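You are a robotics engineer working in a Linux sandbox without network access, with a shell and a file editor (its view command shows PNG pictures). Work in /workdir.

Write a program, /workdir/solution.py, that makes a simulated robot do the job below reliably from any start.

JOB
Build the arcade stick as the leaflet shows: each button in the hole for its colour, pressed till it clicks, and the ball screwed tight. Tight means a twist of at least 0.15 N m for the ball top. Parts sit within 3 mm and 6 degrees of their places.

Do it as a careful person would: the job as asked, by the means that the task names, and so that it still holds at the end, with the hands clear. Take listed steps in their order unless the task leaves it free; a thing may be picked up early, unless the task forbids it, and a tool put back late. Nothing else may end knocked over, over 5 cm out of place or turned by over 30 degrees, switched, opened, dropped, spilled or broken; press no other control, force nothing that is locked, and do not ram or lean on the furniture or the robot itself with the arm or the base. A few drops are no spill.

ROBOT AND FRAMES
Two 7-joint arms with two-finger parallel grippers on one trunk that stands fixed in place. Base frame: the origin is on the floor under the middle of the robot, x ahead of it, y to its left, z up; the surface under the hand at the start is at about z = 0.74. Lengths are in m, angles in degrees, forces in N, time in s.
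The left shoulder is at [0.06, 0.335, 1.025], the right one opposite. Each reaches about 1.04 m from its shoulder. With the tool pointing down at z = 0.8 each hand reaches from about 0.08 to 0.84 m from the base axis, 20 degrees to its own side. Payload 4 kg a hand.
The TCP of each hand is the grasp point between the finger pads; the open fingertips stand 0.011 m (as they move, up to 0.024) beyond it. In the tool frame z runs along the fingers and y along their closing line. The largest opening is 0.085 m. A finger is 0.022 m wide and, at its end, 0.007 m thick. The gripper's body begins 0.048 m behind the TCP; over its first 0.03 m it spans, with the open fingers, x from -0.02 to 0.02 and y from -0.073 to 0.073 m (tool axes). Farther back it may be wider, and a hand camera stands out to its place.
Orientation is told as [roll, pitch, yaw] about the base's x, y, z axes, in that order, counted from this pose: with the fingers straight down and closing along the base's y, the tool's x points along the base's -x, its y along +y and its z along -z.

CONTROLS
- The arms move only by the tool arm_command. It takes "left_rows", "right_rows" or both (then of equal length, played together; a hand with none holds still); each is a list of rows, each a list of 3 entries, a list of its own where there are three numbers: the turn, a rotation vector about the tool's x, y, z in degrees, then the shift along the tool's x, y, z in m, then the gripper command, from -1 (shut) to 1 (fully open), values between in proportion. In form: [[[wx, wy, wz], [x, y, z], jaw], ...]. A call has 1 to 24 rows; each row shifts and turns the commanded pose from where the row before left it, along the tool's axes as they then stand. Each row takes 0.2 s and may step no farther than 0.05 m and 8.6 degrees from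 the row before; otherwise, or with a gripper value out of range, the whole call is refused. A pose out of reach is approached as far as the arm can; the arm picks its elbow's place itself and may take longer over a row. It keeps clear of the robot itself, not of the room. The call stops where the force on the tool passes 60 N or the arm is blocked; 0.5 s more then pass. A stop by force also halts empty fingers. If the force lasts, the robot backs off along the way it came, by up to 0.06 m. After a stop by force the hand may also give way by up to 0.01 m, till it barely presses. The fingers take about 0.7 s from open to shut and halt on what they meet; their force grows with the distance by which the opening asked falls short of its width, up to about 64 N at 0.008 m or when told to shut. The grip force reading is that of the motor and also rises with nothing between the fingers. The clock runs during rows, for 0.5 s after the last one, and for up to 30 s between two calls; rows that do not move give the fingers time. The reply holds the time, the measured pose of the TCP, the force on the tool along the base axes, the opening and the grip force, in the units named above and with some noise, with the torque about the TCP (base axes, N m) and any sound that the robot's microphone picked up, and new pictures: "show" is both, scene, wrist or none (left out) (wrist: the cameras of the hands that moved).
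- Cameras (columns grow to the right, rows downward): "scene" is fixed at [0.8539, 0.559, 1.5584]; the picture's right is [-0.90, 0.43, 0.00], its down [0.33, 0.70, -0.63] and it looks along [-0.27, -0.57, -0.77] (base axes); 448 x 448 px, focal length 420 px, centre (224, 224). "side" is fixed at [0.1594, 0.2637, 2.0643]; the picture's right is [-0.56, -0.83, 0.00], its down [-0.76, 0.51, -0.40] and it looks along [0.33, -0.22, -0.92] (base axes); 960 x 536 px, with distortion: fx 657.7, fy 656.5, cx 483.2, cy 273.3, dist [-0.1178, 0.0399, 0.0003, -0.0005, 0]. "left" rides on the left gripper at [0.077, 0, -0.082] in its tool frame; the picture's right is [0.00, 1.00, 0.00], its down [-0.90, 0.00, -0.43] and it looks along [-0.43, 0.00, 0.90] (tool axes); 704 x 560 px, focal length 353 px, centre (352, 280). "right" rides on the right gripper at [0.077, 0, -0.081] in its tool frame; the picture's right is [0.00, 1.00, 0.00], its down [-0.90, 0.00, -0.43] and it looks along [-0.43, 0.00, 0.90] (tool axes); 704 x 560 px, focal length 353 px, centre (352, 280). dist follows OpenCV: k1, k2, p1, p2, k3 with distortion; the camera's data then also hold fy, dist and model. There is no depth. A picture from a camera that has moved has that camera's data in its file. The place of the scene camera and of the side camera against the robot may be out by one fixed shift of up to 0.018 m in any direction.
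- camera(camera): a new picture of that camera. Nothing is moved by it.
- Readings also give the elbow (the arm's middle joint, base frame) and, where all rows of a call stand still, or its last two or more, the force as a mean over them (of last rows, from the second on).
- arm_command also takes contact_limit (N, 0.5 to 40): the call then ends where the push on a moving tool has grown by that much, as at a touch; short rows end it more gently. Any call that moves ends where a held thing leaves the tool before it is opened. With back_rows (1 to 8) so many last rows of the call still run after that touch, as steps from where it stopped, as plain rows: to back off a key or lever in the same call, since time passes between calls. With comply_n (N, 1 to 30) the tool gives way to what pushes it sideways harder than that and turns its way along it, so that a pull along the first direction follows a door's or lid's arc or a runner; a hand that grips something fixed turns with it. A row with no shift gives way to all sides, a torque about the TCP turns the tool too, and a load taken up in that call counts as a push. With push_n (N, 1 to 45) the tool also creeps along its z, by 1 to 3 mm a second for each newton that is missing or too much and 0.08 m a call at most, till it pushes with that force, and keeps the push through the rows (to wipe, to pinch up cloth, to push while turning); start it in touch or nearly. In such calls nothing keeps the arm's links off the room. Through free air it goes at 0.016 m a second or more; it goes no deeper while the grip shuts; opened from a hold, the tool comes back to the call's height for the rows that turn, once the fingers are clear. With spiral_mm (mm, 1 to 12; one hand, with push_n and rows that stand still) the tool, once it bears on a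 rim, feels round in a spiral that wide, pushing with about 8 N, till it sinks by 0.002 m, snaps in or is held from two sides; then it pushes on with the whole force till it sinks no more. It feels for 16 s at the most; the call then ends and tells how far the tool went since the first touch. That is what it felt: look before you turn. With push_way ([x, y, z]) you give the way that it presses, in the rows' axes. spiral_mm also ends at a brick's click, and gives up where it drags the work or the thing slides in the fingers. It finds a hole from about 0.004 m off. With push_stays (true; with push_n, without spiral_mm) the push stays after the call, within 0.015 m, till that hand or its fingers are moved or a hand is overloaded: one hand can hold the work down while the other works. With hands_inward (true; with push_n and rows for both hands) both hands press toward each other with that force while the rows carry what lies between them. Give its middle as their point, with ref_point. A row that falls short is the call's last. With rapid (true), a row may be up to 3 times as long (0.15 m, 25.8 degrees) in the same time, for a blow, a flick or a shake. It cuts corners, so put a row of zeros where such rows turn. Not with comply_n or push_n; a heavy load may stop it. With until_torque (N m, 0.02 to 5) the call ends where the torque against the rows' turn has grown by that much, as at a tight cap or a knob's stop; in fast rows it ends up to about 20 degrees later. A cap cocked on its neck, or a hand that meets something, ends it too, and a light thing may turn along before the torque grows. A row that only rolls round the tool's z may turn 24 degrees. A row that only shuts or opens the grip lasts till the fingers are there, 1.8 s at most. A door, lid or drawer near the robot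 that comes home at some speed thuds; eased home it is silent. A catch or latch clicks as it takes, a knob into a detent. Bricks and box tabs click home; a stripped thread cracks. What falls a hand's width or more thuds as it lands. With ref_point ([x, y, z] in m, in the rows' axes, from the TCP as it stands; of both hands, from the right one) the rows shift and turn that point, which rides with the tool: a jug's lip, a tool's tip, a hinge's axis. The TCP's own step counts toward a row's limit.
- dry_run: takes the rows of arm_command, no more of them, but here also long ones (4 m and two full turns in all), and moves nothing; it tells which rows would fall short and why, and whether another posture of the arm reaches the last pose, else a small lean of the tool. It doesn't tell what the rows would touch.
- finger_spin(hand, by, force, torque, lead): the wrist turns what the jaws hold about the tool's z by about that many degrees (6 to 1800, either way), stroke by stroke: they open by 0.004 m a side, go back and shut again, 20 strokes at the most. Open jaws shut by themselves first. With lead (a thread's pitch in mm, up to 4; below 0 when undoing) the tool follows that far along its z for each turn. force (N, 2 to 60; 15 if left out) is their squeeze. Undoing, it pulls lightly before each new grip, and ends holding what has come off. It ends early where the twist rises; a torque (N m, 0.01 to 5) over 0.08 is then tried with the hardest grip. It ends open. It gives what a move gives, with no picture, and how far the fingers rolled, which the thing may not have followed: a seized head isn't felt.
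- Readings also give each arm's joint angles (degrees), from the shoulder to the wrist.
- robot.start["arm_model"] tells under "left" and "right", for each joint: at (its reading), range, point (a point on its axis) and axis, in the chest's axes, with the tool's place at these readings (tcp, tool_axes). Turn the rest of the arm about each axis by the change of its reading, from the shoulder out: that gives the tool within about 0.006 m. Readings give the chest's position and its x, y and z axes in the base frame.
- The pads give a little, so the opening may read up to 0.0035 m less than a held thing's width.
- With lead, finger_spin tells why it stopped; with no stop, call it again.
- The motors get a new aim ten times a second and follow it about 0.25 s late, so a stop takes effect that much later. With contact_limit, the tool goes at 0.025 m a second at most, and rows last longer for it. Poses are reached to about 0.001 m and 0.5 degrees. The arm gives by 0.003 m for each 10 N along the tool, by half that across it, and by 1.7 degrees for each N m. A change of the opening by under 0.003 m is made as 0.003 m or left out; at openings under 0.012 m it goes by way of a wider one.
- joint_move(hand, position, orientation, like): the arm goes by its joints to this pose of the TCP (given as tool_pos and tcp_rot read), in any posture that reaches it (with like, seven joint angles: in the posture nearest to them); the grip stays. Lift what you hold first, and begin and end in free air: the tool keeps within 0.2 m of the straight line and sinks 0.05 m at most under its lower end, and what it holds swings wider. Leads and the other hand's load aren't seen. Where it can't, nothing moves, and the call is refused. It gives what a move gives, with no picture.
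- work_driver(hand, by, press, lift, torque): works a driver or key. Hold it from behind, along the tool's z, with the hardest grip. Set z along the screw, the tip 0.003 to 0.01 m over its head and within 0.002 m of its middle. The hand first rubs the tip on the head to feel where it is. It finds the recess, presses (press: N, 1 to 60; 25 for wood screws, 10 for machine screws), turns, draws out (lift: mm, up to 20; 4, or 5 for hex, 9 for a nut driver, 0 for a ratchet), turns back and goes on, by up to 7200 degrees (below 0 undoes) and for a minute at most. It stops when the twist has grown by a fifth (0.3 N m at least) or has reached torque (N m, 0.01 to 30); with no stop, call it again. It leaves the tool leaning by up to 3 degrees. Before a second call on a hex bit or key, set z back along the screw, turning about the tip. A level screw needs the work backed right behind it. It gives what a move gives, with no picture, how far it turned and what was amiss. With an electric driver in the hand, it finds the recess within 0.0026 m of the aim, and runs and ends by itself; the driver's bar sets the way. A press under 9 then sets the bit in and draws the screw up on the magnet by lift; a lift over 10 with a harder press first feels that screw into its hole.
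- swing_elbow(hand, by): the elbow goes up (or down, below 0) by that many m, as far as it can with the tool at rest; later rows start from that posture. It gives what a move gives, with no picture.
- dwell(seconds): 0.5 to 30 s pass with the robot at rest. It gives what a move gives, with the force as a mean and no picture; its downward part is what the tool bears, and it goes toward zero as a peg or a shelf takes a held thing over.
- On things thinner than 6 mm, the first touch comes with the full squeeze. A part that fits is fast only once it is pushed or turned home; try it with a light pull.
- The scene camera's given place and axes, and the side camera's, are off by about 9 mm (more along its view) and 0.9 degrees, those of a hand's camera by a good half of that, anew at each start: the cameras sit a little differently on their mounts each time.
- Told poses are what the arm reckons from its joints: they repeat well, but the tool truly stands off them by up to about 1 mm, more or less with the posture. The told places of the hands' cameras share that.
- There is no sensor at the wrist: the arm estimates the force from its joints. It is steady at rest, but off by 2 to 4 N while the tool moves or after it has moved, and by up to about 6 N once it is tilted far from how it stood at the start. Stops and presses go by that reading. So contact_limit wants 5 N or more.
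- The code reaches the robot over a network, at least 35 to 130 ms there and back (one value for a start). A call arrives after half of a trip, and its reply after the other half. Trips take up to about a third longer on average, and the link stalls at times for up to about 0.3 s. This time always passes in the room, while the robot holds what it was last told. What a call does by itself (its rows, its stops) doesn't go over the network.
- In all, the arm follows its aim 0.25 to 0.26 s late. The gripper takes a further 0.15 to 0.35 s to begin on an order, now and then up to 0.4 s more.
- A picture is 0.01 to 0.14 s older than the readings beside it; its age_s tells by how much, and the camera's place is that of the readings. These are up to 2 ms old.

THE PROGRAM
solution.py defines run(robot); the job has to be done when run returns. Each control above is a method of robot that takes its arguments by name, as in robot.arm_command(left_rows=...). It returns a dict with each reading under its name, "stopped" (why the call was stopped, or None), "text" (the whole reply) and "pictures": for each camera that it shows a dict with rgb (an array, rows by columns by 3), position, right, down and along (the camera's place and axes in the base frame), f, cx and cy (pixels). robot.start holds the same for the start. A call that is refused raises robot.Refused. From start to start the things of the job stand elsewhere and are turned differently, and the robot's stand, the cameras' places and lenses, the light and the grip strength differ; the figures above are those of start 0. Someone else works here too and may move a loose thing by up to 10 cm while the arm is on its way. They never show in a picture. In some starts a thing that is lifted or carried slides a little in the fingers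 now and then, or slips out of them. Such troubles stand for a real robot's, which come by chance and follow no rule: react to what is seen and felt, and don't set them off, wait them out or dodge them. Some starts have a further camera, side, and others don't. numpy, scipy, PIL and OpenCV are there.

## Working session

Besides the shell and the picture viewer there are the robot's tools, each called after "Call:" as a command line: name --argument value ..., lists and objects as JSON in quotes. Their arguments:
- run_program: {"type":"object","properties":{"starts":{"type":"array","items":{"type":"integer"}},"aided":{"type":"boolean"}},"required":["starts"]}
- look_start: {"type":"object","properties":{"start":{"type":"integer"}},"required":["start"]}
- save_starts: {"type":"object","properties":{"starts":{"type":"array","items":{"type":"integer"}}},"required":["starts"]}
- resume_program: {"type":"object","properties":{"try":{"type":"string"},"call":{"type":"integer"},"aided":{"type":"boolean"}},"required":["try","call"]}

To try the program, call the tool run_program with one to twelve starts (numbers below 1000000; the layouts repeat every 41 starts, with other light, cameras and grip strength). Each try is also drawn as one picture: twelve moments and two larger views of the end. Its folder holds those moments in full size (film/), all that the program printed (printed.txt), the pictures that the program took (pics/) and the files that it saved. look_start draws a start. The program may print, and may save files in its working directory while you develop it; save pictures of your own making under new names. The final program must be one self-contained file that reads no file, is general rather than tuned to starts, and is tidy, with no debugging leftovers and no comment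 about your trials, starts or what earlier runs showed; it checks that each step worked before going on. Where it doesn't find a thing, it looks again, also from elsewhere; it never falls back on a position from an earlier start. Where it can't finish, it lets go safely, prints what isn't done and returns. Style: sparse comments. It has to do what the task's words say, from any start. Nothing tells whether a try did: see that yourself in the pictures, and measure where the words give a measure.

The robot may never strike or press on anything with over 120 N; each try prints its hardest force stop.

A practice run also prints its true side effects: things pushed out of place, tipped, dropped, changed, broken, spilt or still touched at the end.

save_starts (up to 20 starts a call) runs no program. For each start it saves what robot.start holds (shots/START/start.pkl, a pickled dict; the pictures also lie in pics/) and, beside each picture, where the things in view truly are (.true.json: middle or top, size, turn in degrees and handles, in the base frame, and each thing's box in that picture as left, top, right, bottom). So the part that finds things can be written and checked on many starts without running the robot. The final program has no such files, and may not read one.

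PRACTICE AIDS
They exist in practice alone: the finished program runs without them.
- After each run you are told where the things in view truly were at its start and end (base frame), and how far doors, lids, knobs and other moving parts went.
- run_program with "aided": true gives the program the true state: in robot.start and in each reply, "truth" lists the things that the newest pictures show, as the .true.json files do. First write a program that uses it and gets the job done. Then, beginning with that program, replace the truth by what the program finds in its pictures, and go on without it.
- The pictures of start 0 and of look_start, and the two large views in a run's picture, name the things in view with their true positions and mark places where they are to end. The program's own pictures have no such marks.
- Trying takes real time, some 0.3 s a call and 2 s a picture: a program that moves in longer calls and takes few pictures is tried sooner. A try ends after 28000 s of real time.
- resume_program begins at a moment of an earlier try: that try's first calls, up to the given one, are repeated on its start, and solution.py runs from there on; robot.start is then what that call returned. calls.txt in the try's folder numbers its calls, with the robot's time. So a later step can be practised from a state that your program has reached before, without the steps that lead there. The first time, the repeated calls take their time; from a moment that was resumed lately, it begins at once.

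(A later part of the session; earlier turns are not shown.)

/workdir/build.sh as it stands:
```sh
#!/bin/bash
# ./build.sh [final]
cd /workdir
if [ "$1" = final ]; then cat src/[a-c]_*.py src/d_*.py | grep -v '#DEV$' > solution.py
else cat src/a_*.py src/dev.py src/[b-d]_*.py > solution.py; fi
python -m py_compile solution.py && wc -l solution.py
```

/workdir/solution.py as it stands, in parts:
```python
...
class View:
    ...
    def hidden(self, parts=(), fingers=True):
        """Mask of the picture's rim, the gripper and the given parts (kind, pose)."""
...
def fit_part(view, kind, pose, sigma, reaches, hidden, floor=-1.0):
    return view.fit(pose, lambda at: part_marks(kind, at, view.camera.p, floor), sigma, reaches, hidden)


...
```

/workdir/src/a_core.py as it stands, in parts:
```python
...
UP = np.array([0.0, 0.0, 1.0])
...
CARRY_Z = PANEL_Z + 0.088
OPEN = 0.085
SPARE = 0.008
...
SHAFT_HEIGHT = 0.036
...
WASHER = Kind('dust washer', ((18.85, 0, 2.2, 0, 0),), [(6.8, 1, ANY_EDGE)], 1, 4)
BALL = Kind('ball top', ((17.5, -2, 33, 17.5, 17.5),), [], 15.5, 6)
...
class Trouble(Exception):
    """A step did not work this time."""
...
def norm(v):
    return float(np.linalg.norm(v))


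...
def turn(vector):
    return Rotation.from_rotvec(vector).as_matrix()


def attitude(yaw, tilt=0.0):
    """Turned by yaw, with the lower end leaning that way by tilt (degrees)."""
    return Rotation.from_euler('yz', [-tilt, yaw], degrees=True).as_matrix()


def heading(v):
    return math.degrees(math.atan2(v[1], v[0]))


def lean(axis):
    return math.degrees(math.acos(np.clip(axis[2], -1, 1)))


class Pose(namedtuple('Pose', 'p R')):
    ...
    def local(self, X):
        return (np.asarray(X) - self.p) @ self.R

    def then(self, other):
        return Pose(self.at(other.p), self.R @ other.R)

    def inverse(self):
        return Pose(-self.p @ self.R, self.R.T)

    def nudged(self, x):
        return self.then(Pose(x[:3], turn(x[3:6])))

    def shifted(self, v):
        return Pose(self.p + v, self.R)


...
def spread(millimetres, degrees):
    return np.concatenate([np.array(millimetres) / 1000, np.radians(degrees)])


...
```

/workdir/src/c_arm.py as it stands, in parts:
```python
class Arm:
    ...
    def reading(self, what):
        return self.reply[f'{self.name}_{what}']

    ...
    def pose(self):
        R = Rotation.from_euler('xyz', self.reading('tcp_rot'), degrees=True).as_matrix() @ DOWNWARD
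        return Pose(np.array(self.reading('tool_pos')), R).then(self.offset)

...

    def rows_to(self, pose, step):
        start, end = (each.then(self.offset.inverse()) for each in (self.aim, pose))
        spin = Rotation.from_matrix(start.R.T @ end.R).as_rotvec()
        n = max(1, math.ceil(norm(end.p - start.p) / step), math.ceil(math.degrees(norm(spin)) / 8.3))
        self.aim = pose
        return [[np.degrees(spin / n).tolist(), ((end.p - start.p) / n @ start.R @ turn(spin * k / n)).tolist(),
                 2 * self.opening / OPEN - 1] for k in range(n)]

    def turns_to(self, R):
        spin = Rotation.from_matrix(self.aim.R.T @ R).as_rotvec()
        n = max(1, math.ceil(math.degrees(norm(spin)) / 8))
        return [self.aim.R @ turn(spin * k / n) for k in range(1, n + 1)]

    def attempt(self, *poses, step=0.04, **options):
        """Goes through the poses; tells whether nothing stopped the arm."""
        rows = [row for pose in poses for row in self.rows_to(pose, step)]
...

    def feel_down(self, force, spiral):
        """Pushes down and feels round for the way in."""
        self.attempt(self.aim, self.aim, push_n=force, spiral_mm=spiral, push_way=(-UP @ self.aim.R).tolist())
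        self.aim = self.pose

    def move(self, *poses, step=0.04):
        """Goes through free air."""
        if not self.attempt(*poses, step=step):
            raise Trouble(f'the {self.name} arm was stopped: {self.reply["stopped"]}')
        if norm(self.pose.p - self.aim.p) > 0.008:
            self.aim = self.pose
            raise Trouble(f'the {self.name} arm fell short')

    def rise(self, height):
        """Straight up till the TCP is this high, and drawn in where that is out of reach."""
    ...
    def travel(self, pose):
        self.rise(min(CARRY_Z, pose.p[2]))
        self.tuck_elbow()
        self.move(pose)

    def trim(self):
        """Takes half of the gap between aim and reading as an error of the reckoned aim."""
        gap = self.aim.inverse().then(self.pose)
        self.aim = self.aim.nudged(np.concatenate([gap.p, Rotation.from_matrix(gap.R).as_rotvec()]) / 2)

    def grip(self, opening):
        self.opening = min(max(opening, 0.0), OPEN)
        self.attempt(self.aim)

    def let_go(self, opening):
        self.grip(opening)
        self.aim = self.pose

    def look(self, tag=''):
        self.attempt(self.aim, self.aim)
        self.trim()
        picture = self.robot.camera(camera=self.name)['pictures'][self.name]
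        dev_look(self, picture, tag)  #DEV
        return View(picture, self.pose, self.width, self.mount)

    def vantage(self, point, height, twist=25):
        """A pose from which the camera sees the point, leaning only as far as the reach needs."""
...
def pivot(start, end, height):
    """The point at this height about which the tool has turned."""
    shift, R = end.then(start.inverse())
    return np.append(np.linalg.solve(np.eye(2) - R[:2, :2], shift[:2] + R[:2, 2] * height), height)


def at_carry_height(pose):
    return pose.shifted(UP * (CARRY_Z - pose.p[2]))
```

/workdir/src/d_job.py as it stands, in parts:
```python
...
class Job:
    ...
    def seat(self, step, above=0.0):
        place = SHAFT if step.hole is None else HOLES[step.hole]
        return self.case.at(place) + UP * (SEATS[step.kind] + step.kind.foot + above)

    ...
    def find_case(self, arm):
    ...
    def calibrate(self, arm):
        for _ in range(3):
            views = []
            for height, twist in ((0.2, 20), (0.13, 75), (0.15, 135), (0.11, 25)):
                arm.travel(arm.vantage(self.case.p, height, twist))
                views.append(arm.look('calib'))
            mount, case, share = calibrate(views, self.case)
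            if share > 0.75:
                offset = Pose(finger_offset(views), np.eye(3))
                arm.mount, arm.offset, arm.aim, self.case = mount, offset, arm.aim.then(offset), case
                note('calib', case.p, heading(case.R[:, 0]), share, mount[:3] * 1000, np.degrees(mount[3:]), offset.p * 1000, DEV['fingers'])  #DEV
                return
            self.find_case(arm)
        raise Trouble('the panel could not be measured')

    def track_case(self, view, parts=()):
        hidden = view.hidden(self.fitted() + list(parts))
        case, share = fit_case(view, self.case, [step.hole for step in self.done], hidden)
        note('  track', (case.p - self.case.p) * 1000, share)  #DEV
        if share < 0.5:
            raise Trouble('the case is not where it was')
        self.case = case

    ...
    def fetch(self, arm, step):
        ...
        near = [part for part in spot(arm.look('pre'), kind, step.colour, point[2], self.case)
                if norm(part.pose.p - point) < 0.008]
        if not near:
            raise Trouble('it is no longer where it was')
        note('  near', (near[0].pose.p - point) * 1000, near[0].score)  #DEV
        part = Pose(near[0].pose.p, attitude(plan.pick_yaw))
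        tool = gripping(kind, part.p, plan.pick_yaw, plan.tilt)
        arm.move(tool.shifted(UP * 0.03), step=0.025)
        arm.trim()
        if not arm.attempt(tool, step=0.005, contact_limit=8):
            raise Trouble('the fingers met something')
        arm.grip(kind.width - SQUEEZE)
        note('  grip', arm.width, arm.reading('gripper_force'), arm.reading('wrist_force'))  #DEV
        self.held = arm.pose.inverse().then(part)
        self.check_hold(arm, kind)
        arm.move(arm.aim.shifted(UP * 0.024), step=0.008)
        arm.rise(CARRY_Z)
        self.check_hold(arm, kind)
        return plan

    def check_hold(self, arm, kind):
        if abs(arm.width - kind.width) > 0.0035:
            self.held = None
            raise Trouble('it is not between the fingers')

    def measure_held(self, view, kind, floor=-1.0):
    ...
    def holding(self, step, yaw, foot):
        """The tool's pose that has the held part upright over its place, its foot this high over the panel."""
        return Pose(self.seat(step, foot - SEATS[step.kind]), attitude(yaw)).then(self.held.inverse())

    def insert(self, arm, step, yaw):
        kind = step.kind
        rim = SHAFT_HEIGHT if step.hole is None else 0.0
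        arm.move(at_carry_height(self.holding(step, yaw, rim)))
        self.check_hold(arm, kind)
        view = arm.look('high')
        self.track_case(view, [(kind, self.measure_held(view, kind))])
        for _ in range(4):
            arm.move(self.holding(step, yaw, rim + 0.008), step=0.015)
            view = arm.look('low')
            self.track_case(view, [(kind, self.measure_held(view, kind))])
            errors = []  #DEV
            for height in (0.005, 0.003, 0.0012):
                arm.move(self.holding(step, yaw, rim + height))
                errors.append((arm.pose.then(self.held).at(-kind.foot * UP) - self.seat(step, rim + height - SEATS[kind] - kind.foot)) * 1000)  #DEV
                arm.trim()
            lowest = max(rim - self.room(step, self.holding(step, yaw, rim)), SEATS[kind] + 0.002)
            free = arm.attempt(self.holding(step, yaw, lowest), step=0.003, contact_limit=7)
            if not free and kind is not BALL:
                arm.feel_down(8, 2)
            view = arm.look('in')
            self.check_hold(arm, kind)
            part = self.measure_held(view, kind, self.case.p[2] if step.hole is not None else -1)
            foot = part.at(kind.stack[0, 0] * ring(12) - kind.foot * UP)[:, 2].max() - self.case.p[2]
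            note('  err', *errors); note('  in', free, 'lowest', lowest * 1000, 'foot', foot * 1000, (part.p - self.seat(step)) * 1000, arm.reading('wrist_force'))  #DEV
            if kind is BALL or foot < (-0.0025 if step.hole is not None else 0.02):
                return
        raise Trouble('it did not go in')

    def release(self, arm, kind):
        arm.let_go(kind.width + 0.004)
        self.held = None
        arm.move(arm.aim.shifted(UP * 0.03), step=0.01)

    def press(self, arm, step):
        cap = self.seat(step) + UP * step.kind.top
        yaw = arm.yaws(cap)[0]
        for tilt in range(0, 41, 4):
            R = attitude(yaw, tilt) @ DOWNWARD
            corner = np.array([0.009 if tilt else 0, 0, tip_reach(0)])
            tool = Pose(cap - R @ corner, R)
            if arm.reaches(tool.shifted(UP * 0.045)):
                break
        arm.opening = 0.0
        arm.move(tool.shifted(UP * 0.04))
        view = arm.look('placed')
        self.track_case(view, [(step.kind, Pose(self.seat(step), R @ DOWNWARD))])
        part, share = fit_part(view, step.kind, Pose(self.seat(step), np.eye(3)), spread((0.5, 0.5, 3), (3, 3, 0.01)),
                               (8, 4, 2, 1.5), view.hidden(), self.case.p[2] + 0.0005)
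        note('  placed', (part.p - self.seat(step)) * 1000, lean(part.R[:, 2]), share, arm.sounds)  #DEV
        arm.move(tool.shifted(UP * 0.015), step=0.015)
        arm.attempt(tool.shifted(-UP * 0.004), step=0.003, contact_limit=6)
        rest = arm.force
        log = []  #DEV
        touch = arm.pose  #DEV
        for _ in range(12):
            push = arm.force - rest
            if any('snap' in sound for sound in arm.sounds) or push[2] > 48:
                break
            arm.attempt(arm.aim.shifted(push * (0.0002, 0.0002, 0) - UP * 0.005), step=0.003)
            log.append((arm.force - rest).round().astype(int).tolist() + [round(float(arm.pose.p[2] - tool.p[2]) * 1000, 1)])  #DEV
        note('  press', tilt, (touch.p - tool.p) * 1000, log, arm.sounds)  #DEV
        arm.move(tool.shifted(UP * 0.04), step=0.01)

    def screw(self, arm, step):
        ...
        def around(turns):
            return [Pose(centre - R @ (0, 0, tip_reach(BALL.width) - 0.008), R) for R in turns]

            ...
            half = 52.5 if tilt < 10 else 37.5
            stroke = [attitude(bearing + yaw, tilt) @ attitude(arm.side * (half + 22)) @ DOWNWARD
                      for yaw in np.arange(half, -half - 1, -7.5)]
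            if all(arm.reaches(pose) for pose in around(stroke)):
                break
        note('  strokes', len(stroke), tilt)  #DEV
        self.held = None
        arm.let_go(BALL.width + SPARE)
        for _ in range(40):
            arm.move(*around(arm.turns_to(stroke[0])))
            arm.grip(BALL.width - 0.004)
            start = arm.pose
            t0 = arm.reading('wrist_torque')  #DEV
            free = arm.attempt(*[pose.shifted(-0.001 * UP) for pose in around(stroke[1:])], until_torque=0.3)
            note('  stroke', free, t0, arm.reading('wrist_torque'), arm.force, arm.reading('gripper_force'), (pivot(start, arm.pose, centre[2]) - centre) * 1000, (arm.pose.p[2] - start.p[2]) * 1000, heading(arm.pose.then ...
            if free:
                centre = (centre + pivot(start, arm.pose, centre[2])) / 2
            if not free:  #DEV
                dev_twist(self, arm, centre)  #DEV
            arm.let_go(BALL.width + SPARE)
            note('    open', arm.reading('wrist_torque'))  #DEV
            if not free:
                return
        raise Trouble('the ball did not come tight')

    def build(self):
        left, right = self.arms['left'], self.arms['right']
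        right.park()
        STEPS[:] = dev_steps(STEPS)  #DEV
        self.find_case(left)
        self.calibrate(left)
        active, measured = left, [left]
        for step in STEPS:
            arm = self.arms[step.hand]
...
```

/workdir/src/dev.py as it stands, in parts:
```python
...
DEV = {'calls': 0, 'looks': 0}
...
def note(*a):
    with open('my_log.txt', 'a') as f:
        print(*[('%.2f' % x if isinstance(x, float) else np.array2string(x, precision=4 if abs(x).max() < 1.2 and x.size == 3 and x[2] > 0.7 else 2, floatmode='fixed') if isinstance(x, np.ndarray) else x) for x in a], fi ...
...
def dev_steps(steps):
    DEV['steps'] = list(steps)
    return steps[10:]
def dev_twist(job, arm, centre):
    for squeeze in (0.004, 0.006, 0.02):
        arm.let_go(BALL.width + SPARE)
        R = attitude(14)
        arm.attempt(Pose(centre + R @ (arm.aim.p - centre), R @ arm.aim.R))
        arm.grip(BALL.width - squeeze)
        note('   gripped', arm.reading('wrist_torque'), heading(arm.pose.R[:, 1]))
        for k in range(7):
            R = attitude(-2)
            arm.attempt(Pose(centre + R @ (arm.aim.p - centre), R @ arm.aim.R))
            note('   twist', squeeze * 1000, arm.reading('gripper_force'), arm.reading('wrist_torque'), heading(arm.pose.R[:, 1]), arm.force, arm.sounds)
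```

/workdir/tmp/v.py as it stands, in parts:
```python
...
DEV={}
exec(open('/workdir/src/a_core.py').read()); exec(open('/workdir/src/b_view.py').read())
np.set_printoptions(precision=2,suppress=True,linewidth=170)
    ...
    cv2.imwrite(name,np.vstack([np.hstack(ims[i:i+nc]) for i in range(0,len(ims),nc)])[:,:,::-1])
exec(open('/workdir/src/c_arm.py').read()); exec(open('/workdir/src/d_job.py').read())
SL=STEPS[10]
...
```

```bash
cd /workdir && python - <<'E'
p='src/c_arm.py'; s=open(p).read()
a=s.index("    def rows_to"); b=s.index("    def turns_to")
s=s[:a]+'''    def rows_to(self, pose, step):
        """Rows count in tenths of a millimetre and hundredths of a degree; each makes up for the one before."""
        start, end = (each.then(self.offset.inverse()) for each in (self.aim, pose))
        spin = start.toward(end)[3:]
        n = max(1, math.ceil(norm(end.p - start.p) / step), math.ceil(math.degrees(norm(spin)) / 8.3))
        at, rows = start, []
        for share in np.arange(1, n + 1) / n:
            gap = at.toward(Pose(start.p + share * (end.p - start.p), start.R @ turn(share * spin)))
            shift, degrees = gap[:3].round(4), np.degrees(gap[3:]).round(2)
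            at = at.nudged(np.concatenate([shift, np.radians(degrees)]))
            rows.append([degrees.tolist(), shift.tolist(), 2 * self.opening / OPEN - 1])
        self.aim = at.then(self.offset)
        return rows

'''+s[b:]
a=s.index("    def trim"); b=s.index("    def grip(")
s=s[:a]+'''    def trim(self):
        """Takes a share of the gap between aim and reading as an error of the reckoned aim."""
        self.aim = self.aim.nudged(0.3 * self.aim.toward(self.pose))

'''+s[b:]
s=s.replace('''    def let_go(self, opening):
        self.grip(opening)
        self.aim = self.pose

''','')
s=s.replace('''    def feel_down''','''    def lower(self, pose, step, limit):
        """Goes straight down to the pose; tells whether it got there without a touch."""
        free = self.attempt(pose, step=step, contact_limit=limit)
        if not free:
            self.aim = pose.shifted(UP * (self.pose.p[2] - pose.p[2]))
        return free

    def feel_down''')
open(p,'w').write(s)
p='src/a_core.py'; s=open(p).read()
s=s.replace('''    def shifted''','''    def toward(self, other):
        """The nudge that leads to the other pose."""
        return np.concatenate([self.local(other.p), Rotation.from_matrix(self.R.T @ other.R).as_rotvec()])

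    def shifted''')
open(p,'w').write(s)
p='src/d_job.py'; s=open(p).read()
s=s.replace("arm.let_go(","arm.grip(")
s=s.replace("""        arm.trim()
        if not arm.attempt(tool, step=0.005, contact_limit=8):""","""        if not arm.lower(tool, 0.005, 8):""")
s=s.replace("""  #DEV
                arm.trim()
""","""  #DEV
""")
s=s.replace("arm.attempt(self.holding(step, yaw, lowest), step=0.003, contact_limit=7)","arm.lower(self.holding(step, yaw, lowest), 0.003, 7)")
s=s.replace("arm.attempt(tool.shifted(-UP * 0.004), step=0.003, contact_limit=6)","arm.lower(tool.shifted(-UP * 0.004), 0.003, 6)")
s=s.replace("arm.feel_down(8, 2)","arm.feel_down(8, 5)")
s=s.replace("""            arm.grip(BALL.width - 0.004)
            start""","""            arm.grip(BALL.width - 0.006)
            start""").replace("until_torque=0.3","until_torque=0.45")
s=s.replace("""            if not free:  #DEV
                dev_twist""","""            if not free and abs(heading(arm.pose.then(start.inverse()).R[:, 0])) < 25:  #DEV
                dev_twist""")
s=s.replace("""            if not free:
                return
        raise Trouble('the ball""","""            if not free and abs(heading(arm.pose.then(start.inverse()).R[:, 0])) < 25:
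                return
        raise Trouble('the ball""")
open(p,'w').write(s)
p='src/dev.py'; s=open(p).read()
s=s.replace("arm.let_go(","arm.grip(").replace("(0.004, 0.006, 0.02)","(0.003, 0.006, 0.02)")
open(p,'w').write(s)
E
./build.sh; cat >> solution.py <<'E'


def exp_washer(job, arm, step, yaw):
    rng = np.random.default_rng(2)
    kind = step.kind
    arm.move(at_carry_height(job.holding(step, yaw, SHAFT_HEIGHT)))
    view = arm.look('high')
    job.track_case(view, [(kind, job.measure_held(view, kind))])
    for k in range(12):
        if k == 6:
            arm.grip(0.0)
        off = np.append(rng.uniform(-0.0018, 0.0018, 2), 0)
        arm.move(job.holding(step, yaw, 0.044), step=0.015)
        view = arm.look('low')
        part, share = fit_part(view, kind, view.tool.then(job.held), spread((0.15, 0.3, 1), (0.2, 10, 0.01)), (12, 8, 4, 2, 1.5), view.hidden(fingers=False))
        note('   pivot', view.tool.then(job.held).toward(part) * (1000, 1000, 1000, 57, 57, 57), share, lean(-arm.pose.R[:, 2]))
        job.held = view.tool.inverse().then(part)
        arm.move(job.holding(step, yaw, 0.031).shifted(off), step=0.003)
        free = arm.lower(job.holding(step, yaw, 0.018).shifted(off), 0.002, 5)
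        t = arm.reply['clock']
        if not free:
            arm.feel_down(8, 5)
        note('   TRY', free, off @ attitude(yaw) * 1000, (arm.pose.then(job.held).p - job.seat(step)) @ attitude(yaw) * 1000, arm.force, arm.reading('gripper_force'), arm.reply['clock'] - t, arm.reply['stopped'])
        arm.move(arm.aim.shifted(UP * 0.025), step=0.005)
    return Job.insert(job, arm, step, yaw)


def run(robot):
    job = Job(robot)
    DEV['job'] = job
    plain = job.insert
    job.insert = lambda arm, step, yaw: exp_washer(job, arm, step, yaw) if step.kind is WASHER else plain(arm, step, yaw)
    try:
        job.build()
    except Trouble as trouble:
        print('Not done:', trouble)
E
cat > tmp/short.py <<'E'
E
```

```text
977 solution.py
```

Call:
run_program --starts '[3,11]'

```text
start 3: the program ran to its end; ended at 471 s after 275 calls; force stops 0; side effects: none; picture: runs/013_start3/film.png
truly, at the start (base frame, m): arcade stick middle [0.562, -0.035, 0.785], turned -8.0 degrees; shaft sleeve middle [0.645, 0.355, 0.757], turned 90.0 degrees; dust washer middle [0.645, 0.295, 0.757], turned 90.0 degrees; arcade button middle [0.612, -0.36, 0.758], turned 89.0 degrees; arcade button middle [0.549, -0.229, 0.758], turned 89.0 degrees; arcade button middle [0.64, -0.221, 0.758], turned -134.0 degrees; arcade button middle [0.548, -0.294, 0.758], turned 89.0 degrees; arcade button middle [0.547, -0.359, 0.758], turned 89.0 degrees; arcade button middle [0.613, -0.295, 0.758], turned 89.0 degrees; arcade button middle [0.669, -0.358, 0.758], turned -10.0 degrees; arcade button middle [0.678, -0.296, 0.758], turned 89.0 degrees; small arcade button middle [0.565, 0.358, 0.758], turned 90.0 degrees; small arcade button middle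 [0.567, 0.251, 0.758], turned 37.0 degrees; ball top middle [0.679, 0.225, 0.761], turned -74.0 degrees; bottom letter boxes door middle [0.547, -0.606, 1.07], turned to 0.0 degrees (shut 0.0, open 105.0); button tray middle [0.613, -0.295, 0.744], turned -91.0 degrees
truly, at the end (base frame, m): arcade stick middle [0.562, -0.035, 0.785], turned -8.0 degrees; shaft sleeve middle [0.473, -0.034, 0.808], turned 104.0 degrees; dust washer middle [0.474, -0.034, 0.796], turned 50.0 degrees; arcade button middle [0.612, -0.36, 0.758], turned 89.0 degrees; arcade button middle [0.549, -0.229, 0.758], turned 89.0 degrees; arcade button middle [0.64, -0.221, 0.758], turned -134.0 degrees; arcade button middle [0.548, -0.294, 0.758], turned 89.0 degrees; arcade button middle [0.547, -0.359, 0.758], turned 89.0 degrees; arcade button middle [0.613, -0.295, 0.758], turned 89.0 degrees; arcade button middle [0.669, -0.358, 0.758], turned -10.0 degrees; arcade button middle [0.678, -0.296, 0.758], turned 89.0 degrees; small arcade button middle [0.565, 0.358, 0.758], turned 90.0 degrees; small arcade button middle [0.567, 0.251, 0.758], turned 37.0 degrees; ball top middle [0.473, -0.034, 0.838], turned -159.0 degrees; bottom letter boxes door middle [0.547, -0.606, 1.07], turned to 0.0 degrees (shut 0.0, open 105.0); network plug middle [0.566, -0.438, 0.746], turned 90.0 degrees
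truly, parts that move: bottom letter boxes door turns from 0 (shut) to 105 (open) degrees: 0 at the start, 0 to 0 on the way, 0 at the end

start 11: the program ran to its end; ended at 519 s after 302 calls; force stops 0; side effects: none; picture: runs/013_start11/film.png
truly, at the start (base frame, m): arcade stick middle [0.718, 0.061, 0.785], turned 99.0 degrees; shaft sleeve middle [0.695, 0.405, 0.757], turned 90.0 degrees; dust washer middle [0.695, 0.345, 0.757], turned 90.0 degrees; arcade button middle [0.659, -0.314, 0.758], turned 180.0 degrees; arcade button middle [0.603, -0.155, 0.758], turned 26.0 degrees; arcade button middle [0.719, -0.232, 0.758], turned 165.0 degrees; arcade button middle [0.608, -0.223, 0.758], turned -51.0 degrees; arcade button middle [0.6, -0.305, 0.758], turned 90.0 degrees; arcade button middle [0.665, -0.24, 0.758], turned 90.0 degrees; arcade button middle [0.665, -0.175, 0.758], turned 90.0 degrees; arcade button middle [0.721, -0.308, 0.758], turned 52.0 degrees; small arcade button middle [0.615, 0.408, 0.758], turned 90.0 degrees; small arcade button middle [0.615, 0.352, 0.758], turned 90.0 degrees; ball top middle [0.7, 0.282, 0.76], turned -123.0 degrees; bottom letter boxes door middle [0.597, -0.556, 1.07], turned to 0.0 degrees (shut 0.0, open 105.0); network plug middle [0.616, -0.388, 0.746], turned 90.0 degrees
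truly, at the end (base frame, m): arcade stick middle [0.717, 0.061, 0.785], turned 99.0 degrees; shaft sleeve middle [0.742, -0.025, 0.808], turned 69.0 degrees; dust washer middle [0.742, -0.025, 0.796], turned 64.0 degrees; arcade button middle [0.659, -0.314, 0.758], turned 180.0 degrees; arcade button middle [0.603, -0.155, 0.758], turned 26.0 degrees; arcade button middle [0.719, -0.232, 0.758], turned 165.0 degrees; arcade button middle [0.608, -0.223, 0.758], turned -51.0 degrees; arcade button middle [0.6, -0.305, 0.758], turned 90.0 degrees; arcade button middle [0.665, -0.24, 0.758], turned 90.0 degrees; arcade button middle [0.665, -0.175, 0.758], turned 90.0 degrees; arcade button middle [0.721, -0.308, 0.758], turned 52.0 degrees; small arcade button middle [0.615, 0.408, 0.758], turned 90.0 degrees; small arcade button middle [0.615, 0.352, 0.758], turned 90.0 degrees; ball top middle [0.742, -0.024, 0.838], turned 174.0 degrees; bottom letter boxes door middle [0.597, -0.556, 1.07], turned to 0.0 degrees (shut 0.0, open 105.0); network plug middle [0.616, -0.388, 0.746], turned 90.0 degrees
truly, parts that move: bottom letter boxes door turns from 0 (shut) to 105 (open) degrees: 0 at the start, 0 to 0 on the way, 0 at the end
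```

```bash
cd /workdir && for r in runs/013_*; do grep -v " look\|track\|  err\|  open\|seen\|near" $r/my_log.txt | cut -c1-170; done
```

```text
case [0.7177 0.0638 0.7975] 99.30 1.00
calib [0.7177 0.0625 0.7950] 99.13 1.00 [-0.81  0.25  2.16] [ 0.35 -0.02  0.16] [0.39 0.95 0.58] 1.00
STEP sleeve black None t 21.00 call 17
  plan 1.92 16 26.43 -7.61
  grip 0.01 34.90 [-0.8, 1.0, 2.8]
  held [-0.03  0.09 -0.80] [0.08 0.51] 0.69
  held [-0.03  0.40  0.00] [0.08 0.08] 0.74
  held [-0.01  0.01  0.34] [-0.05 -0.22] 0.56
  in True lowest 2.00 foot 1.58 [0.32 0.33 1.76] [0.8, 0.1, 2.3]
STEP dust washer black None t 52.00 call 42
  plan 1.92 16 21.03 -7.58
  grip 0.04 29.10 [-0.8, -0.1, -0.1]
  held [-0.00 -0.06 -0.62] [-0.04  0.21] 0.60
   pivot [ 0.01  0.00 -0.03 -0.01 -0.27 -0.00] 0.63 16.00
   TRY False [-0.76 -0.83  0.00] [-1.27 -0.34  3.91] [0.20 0.70 1.30] 29.90 8.60 stopped in row 2 (left hand): it sank and bears again, or is held from two sides; the com
   pivot [ 0.02 -0.18  0.56  0.02  0.51 -0.00] 0.60 15.70
   TRY False [ 1.32 -1.31  0.00] [-0.79 -1.70  4.41] [-1.10 -0.40  3.00] 29.00 8.50 stopped in row 2 (left hand): it sank and bears again, or is held from two sides; the 
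   pivot [ 0.02  0.15  0.05  0.03  1.46 -0.00] 0.57 16.20
   TRY False [0.25 0.86 0.00] [0.13 1.66 4.66] [-0.80 -0.60  3.90] 29.00 6.50 stopped in row 2 (left hand): it sank and bears again, or is held from two sides; the comman
   pivot [-0.01 -0.03 -0.26  0.02  0.21 -0.00] 0.60 17.90
   TRY False [-0.90 -1.74  0.00] [0.64 1.57 4.10] [ 0.10 -1.10  2.50] 28.80 7.10 stopped in row 2 (left hand): it sank and bears again, or is held from two sides; the com
   pivot [-0.01 -0.08 -0.14  0.02  0.60 -0.00] 0.59 17.90
   TRY True [-0.88  0.46  0.00] [-0.56  0.46 18.01] [-1.1000  0.3000  1.1000] 29.30 0.00 None
   pivot [ 0.01  0.30  0.45  0.01  0.24 -0.00] 0.60 18.60
   TRY False [ 0.39 -1.22  0.00] [-2.33 -1.72  5.18] [1.40 0.50 1.60] 28.30 9.10 stopped in row 2 (left hand): it sank and bears again, or is held from two sides; the com
   pivot [ 0.01 -0.23 -0.23  0.01  1.06 -0.00] 0.58 18.91
   TRY False [-0.32  0.57  0.00] [-3.07 -1.59  4.57] [ 0.50 -0.30  1.70] 52.90 9.00 stopped in row 2 (left hand): it sank and bears again, or is held from two sides; the 
   pivot [ 0.02  0.18  0.19  0.01  0.27 -0.00] 0.59 20.00
   TRY False [-0.34  0.44  0.00] [-1.67  0.69  4.92] [-0.60 -0.90  0.40] 53.20 8.70 stopped in row 2 (left hand): it sank and bears again, or is held from two sides; the 
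   pivot [ 0.00 -0.02 -0.17  0.03  0.04 -0.00] 0.51 20.30
   TRY False [1.58 0.88 0.00] [-2.58 -1.71  5.07] [1.50 0.80 0.20] 52.90 8.30 stopped in row 2 (left hand): it sank and bears again, or is held from two sides; the comman
   pivot [-0.00 -0.26  0.09 -0.00  0.03  0.00] 0.55 20.50
   TRY False [-0.24 -1.17  0.00] [-2.58 -1.05  5.06] [-1.50 -0.10  0.70] 53.50 8.90 stopped in row 2 (left hand): it sank and bears again, or is held from two sides; the 
   pivot [ 0.02  0.16  0.33 -0.00 -0.02  0.00] 0.56 20.30
   TRY False [-0.55 -0.03  0.00] [-1.25  0.41  8.23] [-0.50 -1.10 -0.30] 53.60 11.10 stopped in row 2 (left hand): it sank and bears again, or is held from two sides; the
   pivot [ 0.01  0.22 -0.03  0.00 -1.42  0.00] 0.60 20.40
   TRY False [1.27 1.17 0.00] [-3.23 -1.50  5.12] [-0.60  0.00  0.10] 53.40 9.00 stopped in row 2 (left hand): it sank and bears again, or is held from two sides; the com
  held [ 0.01 -0.26  0.24] [-0.03 -0.20] 0.59
  held [ 0.00  0.30 -0.23] [-0.01 -0.04] 0.57
  held [ 0.02 -0.12 -0.07] [ 0.00 -0.43] 0.54
  in True lowest 6.33 foot 6.22 [ 0.09 -0.33  6.26] [-1.1, 0.9, 1.1]
STEP ball top red None t 274.90 call 156
  plan 1.92 16 15.34 -7.65
  grip 0.03 26.70 [-0.7, -1.0, -0.1]
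  held [-0.01 -0.19 -0.03] [ 0.00 -0.00] 0.71
  held [-0.04 -0.06 -0.19] [-0.00 -0.00] 0.74
  held [-0.04  0.43  0.13] [-0.00  0.00] 0.66
  in True lowest 29.00 foot 30.36 [ 0.51 -0.14  3.52] [-0.5, -1.1, 4.5]
  strokes 11 16
  stroke True [0.02, 0.02, 0.15] [0.04, -0.03, 0.15] [ 2.60 -3.20  1.00] 30.40 [ 0.00 -1.21  0.00] -0.00 -75.19 []
  stroke True [-0.12, -0.28, 0.21] [0.07, -0.19, 0.22] [ 1.70 -1.60  2.60] 26.50 [-0.02 -0.51  0.00] 0.10 -75.13 []
  stroke True [-0.05, -0.05, 0.05] [0.11, 0.03, 0.16] [ 1.00 -0.40  2.60] 33.30 [-0.01 -0.19  0.00] 0.10 -74.91 []
  stroke True [-0.16, 0.15, 0.15] [0.04, -0.17, 0.18] [ 0.00 -0.70  3.40] 31.80 [-0.03 -0.26  0.00] -0.20 -75.10 []
  stroke True [-0.13, 0.05, -0.03] [0.0, -0.1, 0.03] [ 4.30 -1.60  0.80] 35.10 [-0.10 -0.09  0.00] -0.10 -75.01 []
  stroke True [-0.24, 0.39, 0.01] [-0.06, -0.06, 0.1] [0.70 0.60 3.10] 31.60 [ 0.07 -0.06  0.00] -0.20 -75.00 []
  stroke True [0.23, -0.33, 0.03] [0.07, -0.19, 0.1] [ 0.20 -0.40  2.80] 31.50 [-0.14 -0.22  0.00] -0.10 -75.31 []
  stroke True [0.21, 0.06, 0.13] [0.31, -0.1, 0.11] [-0.70 -1.90  3.70] 32.30 [-0.23  0.19  0.00] -0.10 -75.00 []
  stroke True [0.09, 0.03, 0.16] [-0.04, -0.14, 0.15] [0.10 0.50 1.70] 31.80 [0.16 0.02 0.00] -0.30 -75.33 []
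  stroke True [0.07, -0.1, 0.08] [-0.05, -0.24, 0.27] [-2.50  0.60  2.70] 31.50 [0.02 0.19 0.00] -0.20 -75.10 []
  stroke True [0.22, -0.17, 0.18] [0.06, -0.1, 0.23] [ 0.60 -0.40  4.00] 32.10 [ 0.13 -0.09  0.00] 0.10 -75.11 []
  stroke True [-0.15, -0.15, 0.01] [0.22, -0.04, 0.01] [ 0.50 -1.60  2.50] 31.40 [ 0.06 -0.01  0.00] -0.10 -75.19 []
  stroke True [0.08, -0.19, 0.18] [-0.12, -0.1, 0.09] [-0.40 -0.10  3.10] 31.70 [-0.00 -0.05  0.00] -0.20 -75.11 []
  stroke True [0.14, 0.04, 0.29] [0.08, -0.17, 0.23] [-0.90 -1.20  2.80] 31.60 [ 0.17 -0.19  0.00] -0.20 -74.91 []
  stroke True [-0.04, 0.08, -0.06] [0.07, -0.15, 0.13] [-0.40 -0.90  4.60] 31.90 [-0.11  0.08  0.00] -0.20 -74.91 []
  stroke True [-0.04, 0.01, 0.03] [0.26, -0.16, 0.07] [ 0.20 -2.00  3.60] 31.50 [-0.19 -0.04  0.00] -0.10 -75.21 []
  stroke True [0.11, 0.01, 0.05] [0.03, -0.27, 0.24] [-1.40 -0.60  2.70] 31.70 [-0.15 -0.08  0.00] -0.10 -75.01 []
  stroke True [0.07, -0.04, 0.08] [-0.11, -0.04, 0.19] [0.30 0.30 2.80] 31.80 [-0.10  0.01  0.00] -0.20 -74.91 []
  stroke True [0.18, 0.38, 0.12] [-0.16, -0.08, 0.13] [1.0000 0.5000 1.1000] 31.60 [0.26 0.14 0.00] -0.50 -74.70 []
  stroke False [-0.07, -0.04, 0.21] [0.15, -0.17, -0.07] [-0.60 -1.00  2.20] 34.10 [ 2.21 -2.61  0.00] -0.10 -45.01 []
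  stroke False [0.51, 0.08, 0.27] [0.18, -0.03, -0.07] [ 0.10 -0.20  0.70] 31.60 [ 6.05 -5.14  0.00] -0.21 -39.37 []
  stroke False [-0.04, -0.05, 0.09] [0.23, 0.02, 0.18] [-4.20 -0.20  0.80] 31.60 [-12.43   4.27   0.00] 0.00 -1.59 []
   gripped [0.08, 0.01, 0.19] 171.67
   twist 3.00 16.70 [0.09, -0.11, 0.35] 169.87 [-2.80  0.50 -0.20] []
   twist 3.00 16.00 [0.17, -0.19, 0.31] 167.84 [-3.10  1.20  1.50] []
   twist 3.00 16.50 [0.24, -0.14, 0.2] 165.80 [-1.40  1.00  1.20] []
   twist 3.00 16.90 [0.3, 0.0, 0.19] 163.70 [-0.80 -0.90  1.20] []
   twist 3.00 15.70 [0.17, 0.03, 0.37] 161.98 [-0.20 -0.60  0.10] []
   twist 3.00 16.30 [0.19, -0.05, 0.41] 160.20 [ 0.70  0.70 -0.60] []
   twist 3.00 16.60 [0.05, -0.06, 0.4] 158.30 [-0.70  2.30 -0.40] []
   gripped [-0.24, -0.12, 0.04] 171.74
   twist 6.00 31.30 [0.02, -0.21, 0.16] 170.04 [-2.70  2.40  0.60] []
   twist 6.00 31.00 [0.14, 0.01, 0.29] 168.32 [-1.70  1.30  1.30] []
   twist 6.00 30.10 [0.16, -0.12, 0.17] 165.96 [-2.30  1.70  0.70] []
   twist 6.00 29.60 [0.14, 0.12, 0.31] 164.02 [-0.9000  0.4000  1.1000] []
   twist 6.00 28.10 [0.12, 0.23, 0.34] 162.40 [0.6000 0.4000 0.9000] []
   twist 6.00 27.90 [0.13, 0.21, 0.46] 160.32 [1.70 0.50 1.00] []
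   twist 6.00 27.90 [0.02, 0.16, 0.55] 158.42 [-0.80  3.00  1.10] []
   gripped [-0.11, -0.36, 0.01] 171.45
   twist 20.00 54.50 [-0.09, -0.09, 0.5] 170.38 [-1.00 -0.10  2.70] []
   twist 20.00 54.80 [-0.09, -0.08, 0.48] 168.38 [-2.00  1.20  4.10] []
   twist 20.00 54.50 [-0.1, -0.02, 0.45] 166.41 [-3.20  2.90  3.60] []
   twist 20.00 55.10 [-0.04, -0.31, 0.47] 164.12 [-2.20  2.80  3.70] []
   twist 20.00 54.50 [0.1, -0.42, 0.43] 162.47 [-3.40  2.70  2.80] []
   twist 20.00 54.70 [-0.08, 0.0, 0.62] 160.31 [-2.20  3.20  4.20] []
   twist 20.00 54.40 [0.1, -0.17, 0.7] 158.51 [-1.20  1.70  3.50] []
case [ 0.5565 -0.0294  0.7919] -8.07 1.00
calib [ 0.5597 -0.0348  0.7950] -9.00 0.99 [-5.49  4.93 -0.69] [ 0.3338 -0.3084  0.8998] [ 0.71 -1.04 -0.10] 1.00
STEP sleeve black None t 22.20 call 17
  plan 0.00 0 21.96 -21.84
  grip 0.01 32.90 [-0.9, 2.1, 0.8]
  held [-0.01 -0.14  0.61] [-0.03  0.89] 0.65
  held [-0.01 -0.04 -0.02] [-0.01  0.30] 0.71
  held [0.02 0.25 0.58] [-0.01 -0.46] 0.63
  in False lowest 2.00 foot 1.26 [-0.3015  0.4866  1.1037] [-2.2, 0.4, 0.8]
STEP dust washer black None t 57.30 call 43
  plan 0.00 0 16.06 -21.87
  grip 0.04 24.90 [-0.5, 0.3, -0.2]
  held [ 0.06 -0.56  1.48] [0.00 1.37] 0.74
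   pivot [ 0.03 -0.34 -0.13  0.01  0.54 -0.00] 0.79 1.20
   TRY False [-0.53 -0.99  0.00] [-2.54 -1.05  5.56] [-1.10  0.10  0.40] 24.40 9.30 stopped in row 2 (left hand): it sank and bears again, or is held from two sides; the 
   pivot [ 0.01  0.30  0.23  0.06  3.92 -0.00] 0.68 1.80
   TRY False [ 1.60 -0.94  0.00] [-2.69  0.27  5.92] [-2.70  2.60  0.10] 24.40 10.40 stopped in row 2 (left hand): it sank and bears again, or is held from two sides; the
   pivot [ 0.06 -0.24  0.91  0.04  2.60 -0.00] 0.68 5.90
   TRY False [0.03 0.90 0.00] [-2.23  1.33  7.19] [-0.50 -0.60 -0.20] 23.80 8.60 stopped in row 2 (left hand): it sank and bears again, or is held from two sides; the com
   pivot [ 0.02 -0.07 -0.03  0.02  1.78 -0.00] 0.69 8.41
   TRY False [-0.45 -1.90  0.00] [-1.01 -1.37  7.74] [1.00 2.10 0.60] 24.80 14.10 stopped in row 2 (left hand): it sank and bears again, or is held from two sides; the co
   pivot [ 0.03 -0.05  1.16 -0.08  4.28  0.00] 0.62 10.00
   TRY True [-0.96  0.22  0.00] [-0.88 -0.17 17.81] [-1.10  1.70 -0.20] 24.10 0.00 None
   pivot [-0.00  0.18 -0.34 -0.07 -0.03  0.00] 0.56 14.30
   TRY False [ 0.68 -1.09  0.00] [-0.61  1.60  8.98] [0.30 1.50 1.00] 24.50 9.90 stopped in row 2 (left hand): it sank and bears again, or is held from two sides; the com
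   pivot [ 0.02 -0.16  0.37 -0.08  1.83  0.00] 0.68 14.60
   TRY False [-0.45  0.48  0.00] [-1.78 -1.09  9.73] [-0.60  1.30  2.00] 50.00 8.40 stopped in row 2 (left hand): it sank and bears again, or is held from two sides; the 
   pivot [ 0.00  0.24  1.48 -0.02 -3.27 -0.00] 0.76 16.20
   TRY True [-0.44  0.34  0.00] [-0.42  0.31 18.34] [-1.90  0.90  0.50] 50.10 0.00 None
   pivot [-0.03  0.03 -2.05 -0.08  3.20  0.00] 0.64 13.00
   TRY False [1.32 1.24 0.00] [-1.20  1.22  9.29] [-0.50  0.90  1.20] 50.30 5.80 stopped in row 2 (left hand): it sank and bears again, or is held from two sides; the com
   pivot [ 0.03 -0.04  0.67 -0.05  0.15  0.00] 0.63 16.40
   TRY False [ 0.06 -1.19  0.00] [-0.27  1.53  9.96] [0.50 3.40 0.90] 50.10 8.60 stopped in row 2 (left hand): it sank and bears again, or is held from two sides; the com
   pivot [ 0.01  0.03 -0.37 -0.06  0.18  0.00] 0.63 16.61
   TRY True [-0.53 -0.17  0.00] [-0.45 -0.38 18.00] [-0.60  0.90 -0.20] 49.80 0.00 None
   pivot [ 0.03 -0.14  0.26 -0.06  0.06  0.00] 0.65 16.61
   TRY False [0.94 1.45 0.00] [-1.92  0.86  9.82] [0.30 1.20 0.30] 49.70 8.20 stopped in row 2 (left hand): it sank and bears again, or is held from two sides; the comman
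  held [0.01 0.14 0.20] [-0.04  0.26] 0.69
  held [ 0.01 -0.00  0.08] [-0.04 -0.08] 0.63
  held [ 0.02 -0.28 -0.11] [0.01 1.61] 0.63
  in True lowest 11.61 foot 11.87 [ 0.37 -0.40 11.32] [-2.3, 2.3, -0.5]
STEP ball top red None t 260.10 call 154
  plan 0.00 0 9.82 -21.80
  grip 0.03 25.20 [-1.4, 1.8, -0.1]
  held [-0.02 -0.08  0.22] [-0.00  0.00] 0.80
  held [ 0.01 -0.18  0.26] [-0.00  0.00] 0.78
  held [ 0.07 -0.01 -0.71] [-0.00 -0.00] 0.89
  in True lowest 29.00 foot 30.71 [0.12 0.03 3.57] [-2.4, 1.3, 5.8]
  strokes 15 0
  stroke True [-0.09, -0.04, 0.0] [-0.32, 0.07, 0.11] [-0.20  2.00  3.00] 20.10 [0.90 0.57 0.00] -0.50 -105.20 []
  stroke True [-0.01, 0.08, 0.12] [-0.13, -0.11, -0.05] [-0.20  1.30  3.80] 25.10 [0.46 0.44 0.00] -0.50 -105.20 []
  stroke True [-0.09, -0.25, -0.03] [0.12, -0.45, -0.04] [-1.70 -2.80  3.60] 20.00 [0.19 0.34 0.00] -0.40 -105.10 []
  stroke True [-0.37, -0.03, -0.03] [0.37, -0.11, 0.08] [ 0.00 -3.30  1.30] 24.70 [ 0.21 -0.12  0.00] -0.50 -105.10 []
  stroke True [-0.57, -0.04, 0.0] [-0.19, 0.12, 0.06] [ 0.40 -0.30  4.20] 20.10 [-0.01 -0.03  0.00] -0.70 -105.00 []
  stroke True [0.04, -0.42, -0.01] [-0.12, -0.19, -0.02] [0.10 0.00 2.90] 24.90 [-0.00 -0.02  0.00] -0.70 -105.10 []
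  stroke True [0.1, 0.07, 0.02] [0.11, -0.12, -0.02] [-3.10 -0.40  2.80] 20.10 [-0.02 -0.01  0.00] -0.50 -105.30 []
  stroke True [-0.1, 0.18, -0.04] [0.22, -0.08, -0.04] [-1.00 -2.90  4.90] 25.10 [-0.08  0.07  0.00] -0.80 -105.10 []
  stroke True [-0.43, -0.06, -0.02] [-0.15, -0.31, 0.06] [-3.60  1.30  3.30] 20.20 [ 0.16 -0.07  0.00] -0.80 -105.50 []
  stroke True [-0.01, -0.36, -0.06] [-0.11, -0.03, -0.06] [-1.00 -2.20  1.60] 25.00 [-0.03  0.10  0.00] -0.20 -105.30 []
  stroke True [-0.13, -0.09, 0.0] [-0.2, 0.17, -0.1] [0.10 1.70 1.50] 24.10 [-0.25  0.02  0.00] -0.40 -105.00 []
  stroke True [0.03, -0.16, 0.07] [-0.28, 0.07, -0.06] [1.60 0.70 2.10] 25.10 [0.14 0.01 0.00] -0.20 -105.40 []
  stroke True [0.0, -0.04, 0.08] [-0.29, -0.22, 0.17] [-3.70  1.40  3.30] 20.00 [ 0.19 -0.02  0.00] -0.50 -105.30 []
  stroke False [0.22, 0.03, -0.01] [-0.31, 0.0, -0.2] [0.20 1.80 0.10] 25.30 [-0.60  0.37  0.00] -0.30 -90.00 []
  stroke False [-0.24, -0.02, 0.14] [0.12, 0.13, -0.2] [ 0.90 -1.30  1.10] 21.40 [-1.39  0.92  0.00] -0.60 -34.40 []
  stroke False [-0.19, -0.5, 0.01] [-0.28, 0.12, -0.43] [ 0.40  0.90 -0.10] 23.20 [-3.85  0.35  0.00] -0.30 -6.30 []
   gripped [-0.08, -0.27, -0.36] -175.90
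   twist 3.00 17.50 [-0.34, -0.12, 0.11] -177.40 [-2.60  2.20 -0.40] []
   twist 3.00 17.70 [-0.34, 0.13, 0.1] -179.30 [-1.00  2.30 -0.20] []
   twist 3.00 17.10 [-0.18, -0.04, 0.14] 178.50 [-2.20  1.10  1.40] []
   twist 3.00 17.00 [-0.24, 0.01, 0.14] 176.60 [-2.00  1.70 -0.50] []
   twist 3.00 15.90 [-0.07, 0.09, 0.1] 174.40 [-1.70  0.80 -0.10] []
   twist 3.00 15.20 [0.26, -0.03, 0.04] 172.30 [-2.00 -1.20  1.50] []
   twist 3.00 19.20 [0.01, -0.07, 0.09] 170.30 [-2.20  0.10  0.80] []
   gripped [0.11, -0.14, 0.14] -176.00
   twist 6.00 25.60 [-0.11, -0.14, 0.46] -177.20 [-1.90  1.70  0.70] []
   twist 6.00 25.40 [-0.12, -0.22, 0.45] -179.20 [-2.80  0.70  0.30] []
   twist 6.00 25.40 [-0.2, -0.03, 0.41] 178.80 [-1.70  1.70 -0.90] []
   twist 6.00 25.20 [-0.03, -0.42, 0.24] 176.80 [-3.50  0.90  0.70] []
   twist 6.00 24.60 [0.21, -0.08, 0.24] 174.60 [-1.60 -0.80  0.20] []
   twist 6.00 23.50 [0.07, -0.22, 0.19] 172.80 [-2.10 -0.50  1.00] []
   twist 6.00 23.30 [-0.06, -0.06, 0.16] 170.30 [ 0.20 -1.50 -1.10] []
   gripped [-0.24, 0.0, 0.36] -176.00
   twist 20.00 52.10 [-0.16, 0.36, 0.53] -176.90 [-1.00  0.10  0.40] []
   twist 20.00 51.20 [0.03, -0.05, 0.39] -178.90 [-2.80  1.10  1.40] []
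   twist 20.00 51.50 [-0.1, -0.87, 0.48] 179.10 [-4.90  2.10  1.00] []
   twist 20.00 51.60 [-0.09, 0.31, 0.5] 177.40 [-0.40 -0.20  0.60] []
   twist 20.00 51.50 [0.17, -0.52, 0.59] 175.30 [-0.60 -1.00 -0.90] []
   twist 20.00 51.70 [0.38, 0.37, 0.67] 173.20 [ 0.30 -3.40 -0.90] []
   twist 20.00 51.40 [0.08, 0.59, 0.45] 171.40 [-0.50 -0.60  0.30] []
```

```bash
cd /workdir && python - <<'E'
p='src/d_job.py'; s=open(p).read()
s=s.replace("""            for height, twist in ((0.2, 20), (0.13, 75), (0.15, 135), (0.11, 25)):
                arm.travel(arm.vantage(self.case.p, height, twist))""","""            for x, y, height, twist in ((0, 0.05, 0.2, 20), (-0.05, 0, 0.14, 75), (0, 0, 0.15, 135), (0, -0.05, 0.13, 25)):
                arm.travel(arm.vantage(self.case.p + (x, y, 0), height, twist))""")
a=s.index("        for _ in range(40):\n            arm.move(*around"); b=s.index("    def build(self)")
s=s[:a]+'''        halts = 0
        for _ in range(40):
            arm.move(*around(arm.turns_to(stroke[0])))
            arm.grip(0.0)
            start = arm.pose
            free = arm.attempt(*[pose.shifted(-0.001 * UP) for pose in around(stroke[1:])], until_torque=0.3)
            turned = abs(heading(arm.pose.then(start.inverse()).R[:, 0]))
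            note('  stroke', free, turned, arm.reading('wrist_torque'), arm.force, arm.reading('gripper_force'), (pivot(start, arm.pose, centre[2]) - centre) * 1000, arm.sounds)  #DEV
            if free:
                centre = (centre + pivot(start, arm.pose, centre[2])) / 2
            arm.grip(BALL.width + SPARE)
            halts = halts + 1 if turned < 20 else 0
            if halts == 2:
                return
        raise Trouble('the ball did not come tight')

'''+s[b:]
s=s.replace("""                    arm.rise(CARRY_Z)
                    if self.held is not None:
                        raise
""","""                    arm.rise(CARRY_Z)
                    if self.held is not None:
                        arm.move(at_carry_height(self.source))
                        arm.lower(self.source, 0.005, 6)
                        self.release(arm, step.kind)
                    self.find_case(arm)
            else:
                print('Not done:', step.kind.name, step.colour, step.hole)
""")
s=s.replace("        self.held = arm.pose.inverse().then(part)\n","        self.held, self.source = arm.pose.inverse().then(part), tool\n")
open(p,'w').write(s)
p='src/dev.py'; s=open(p).read()
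s=s[:s.index("def dev_twist")].replace("return steps[10:]","return steps[:]")
open(p,'w').write(s)
E
./build.sh
```

```text
968 solution.py
```

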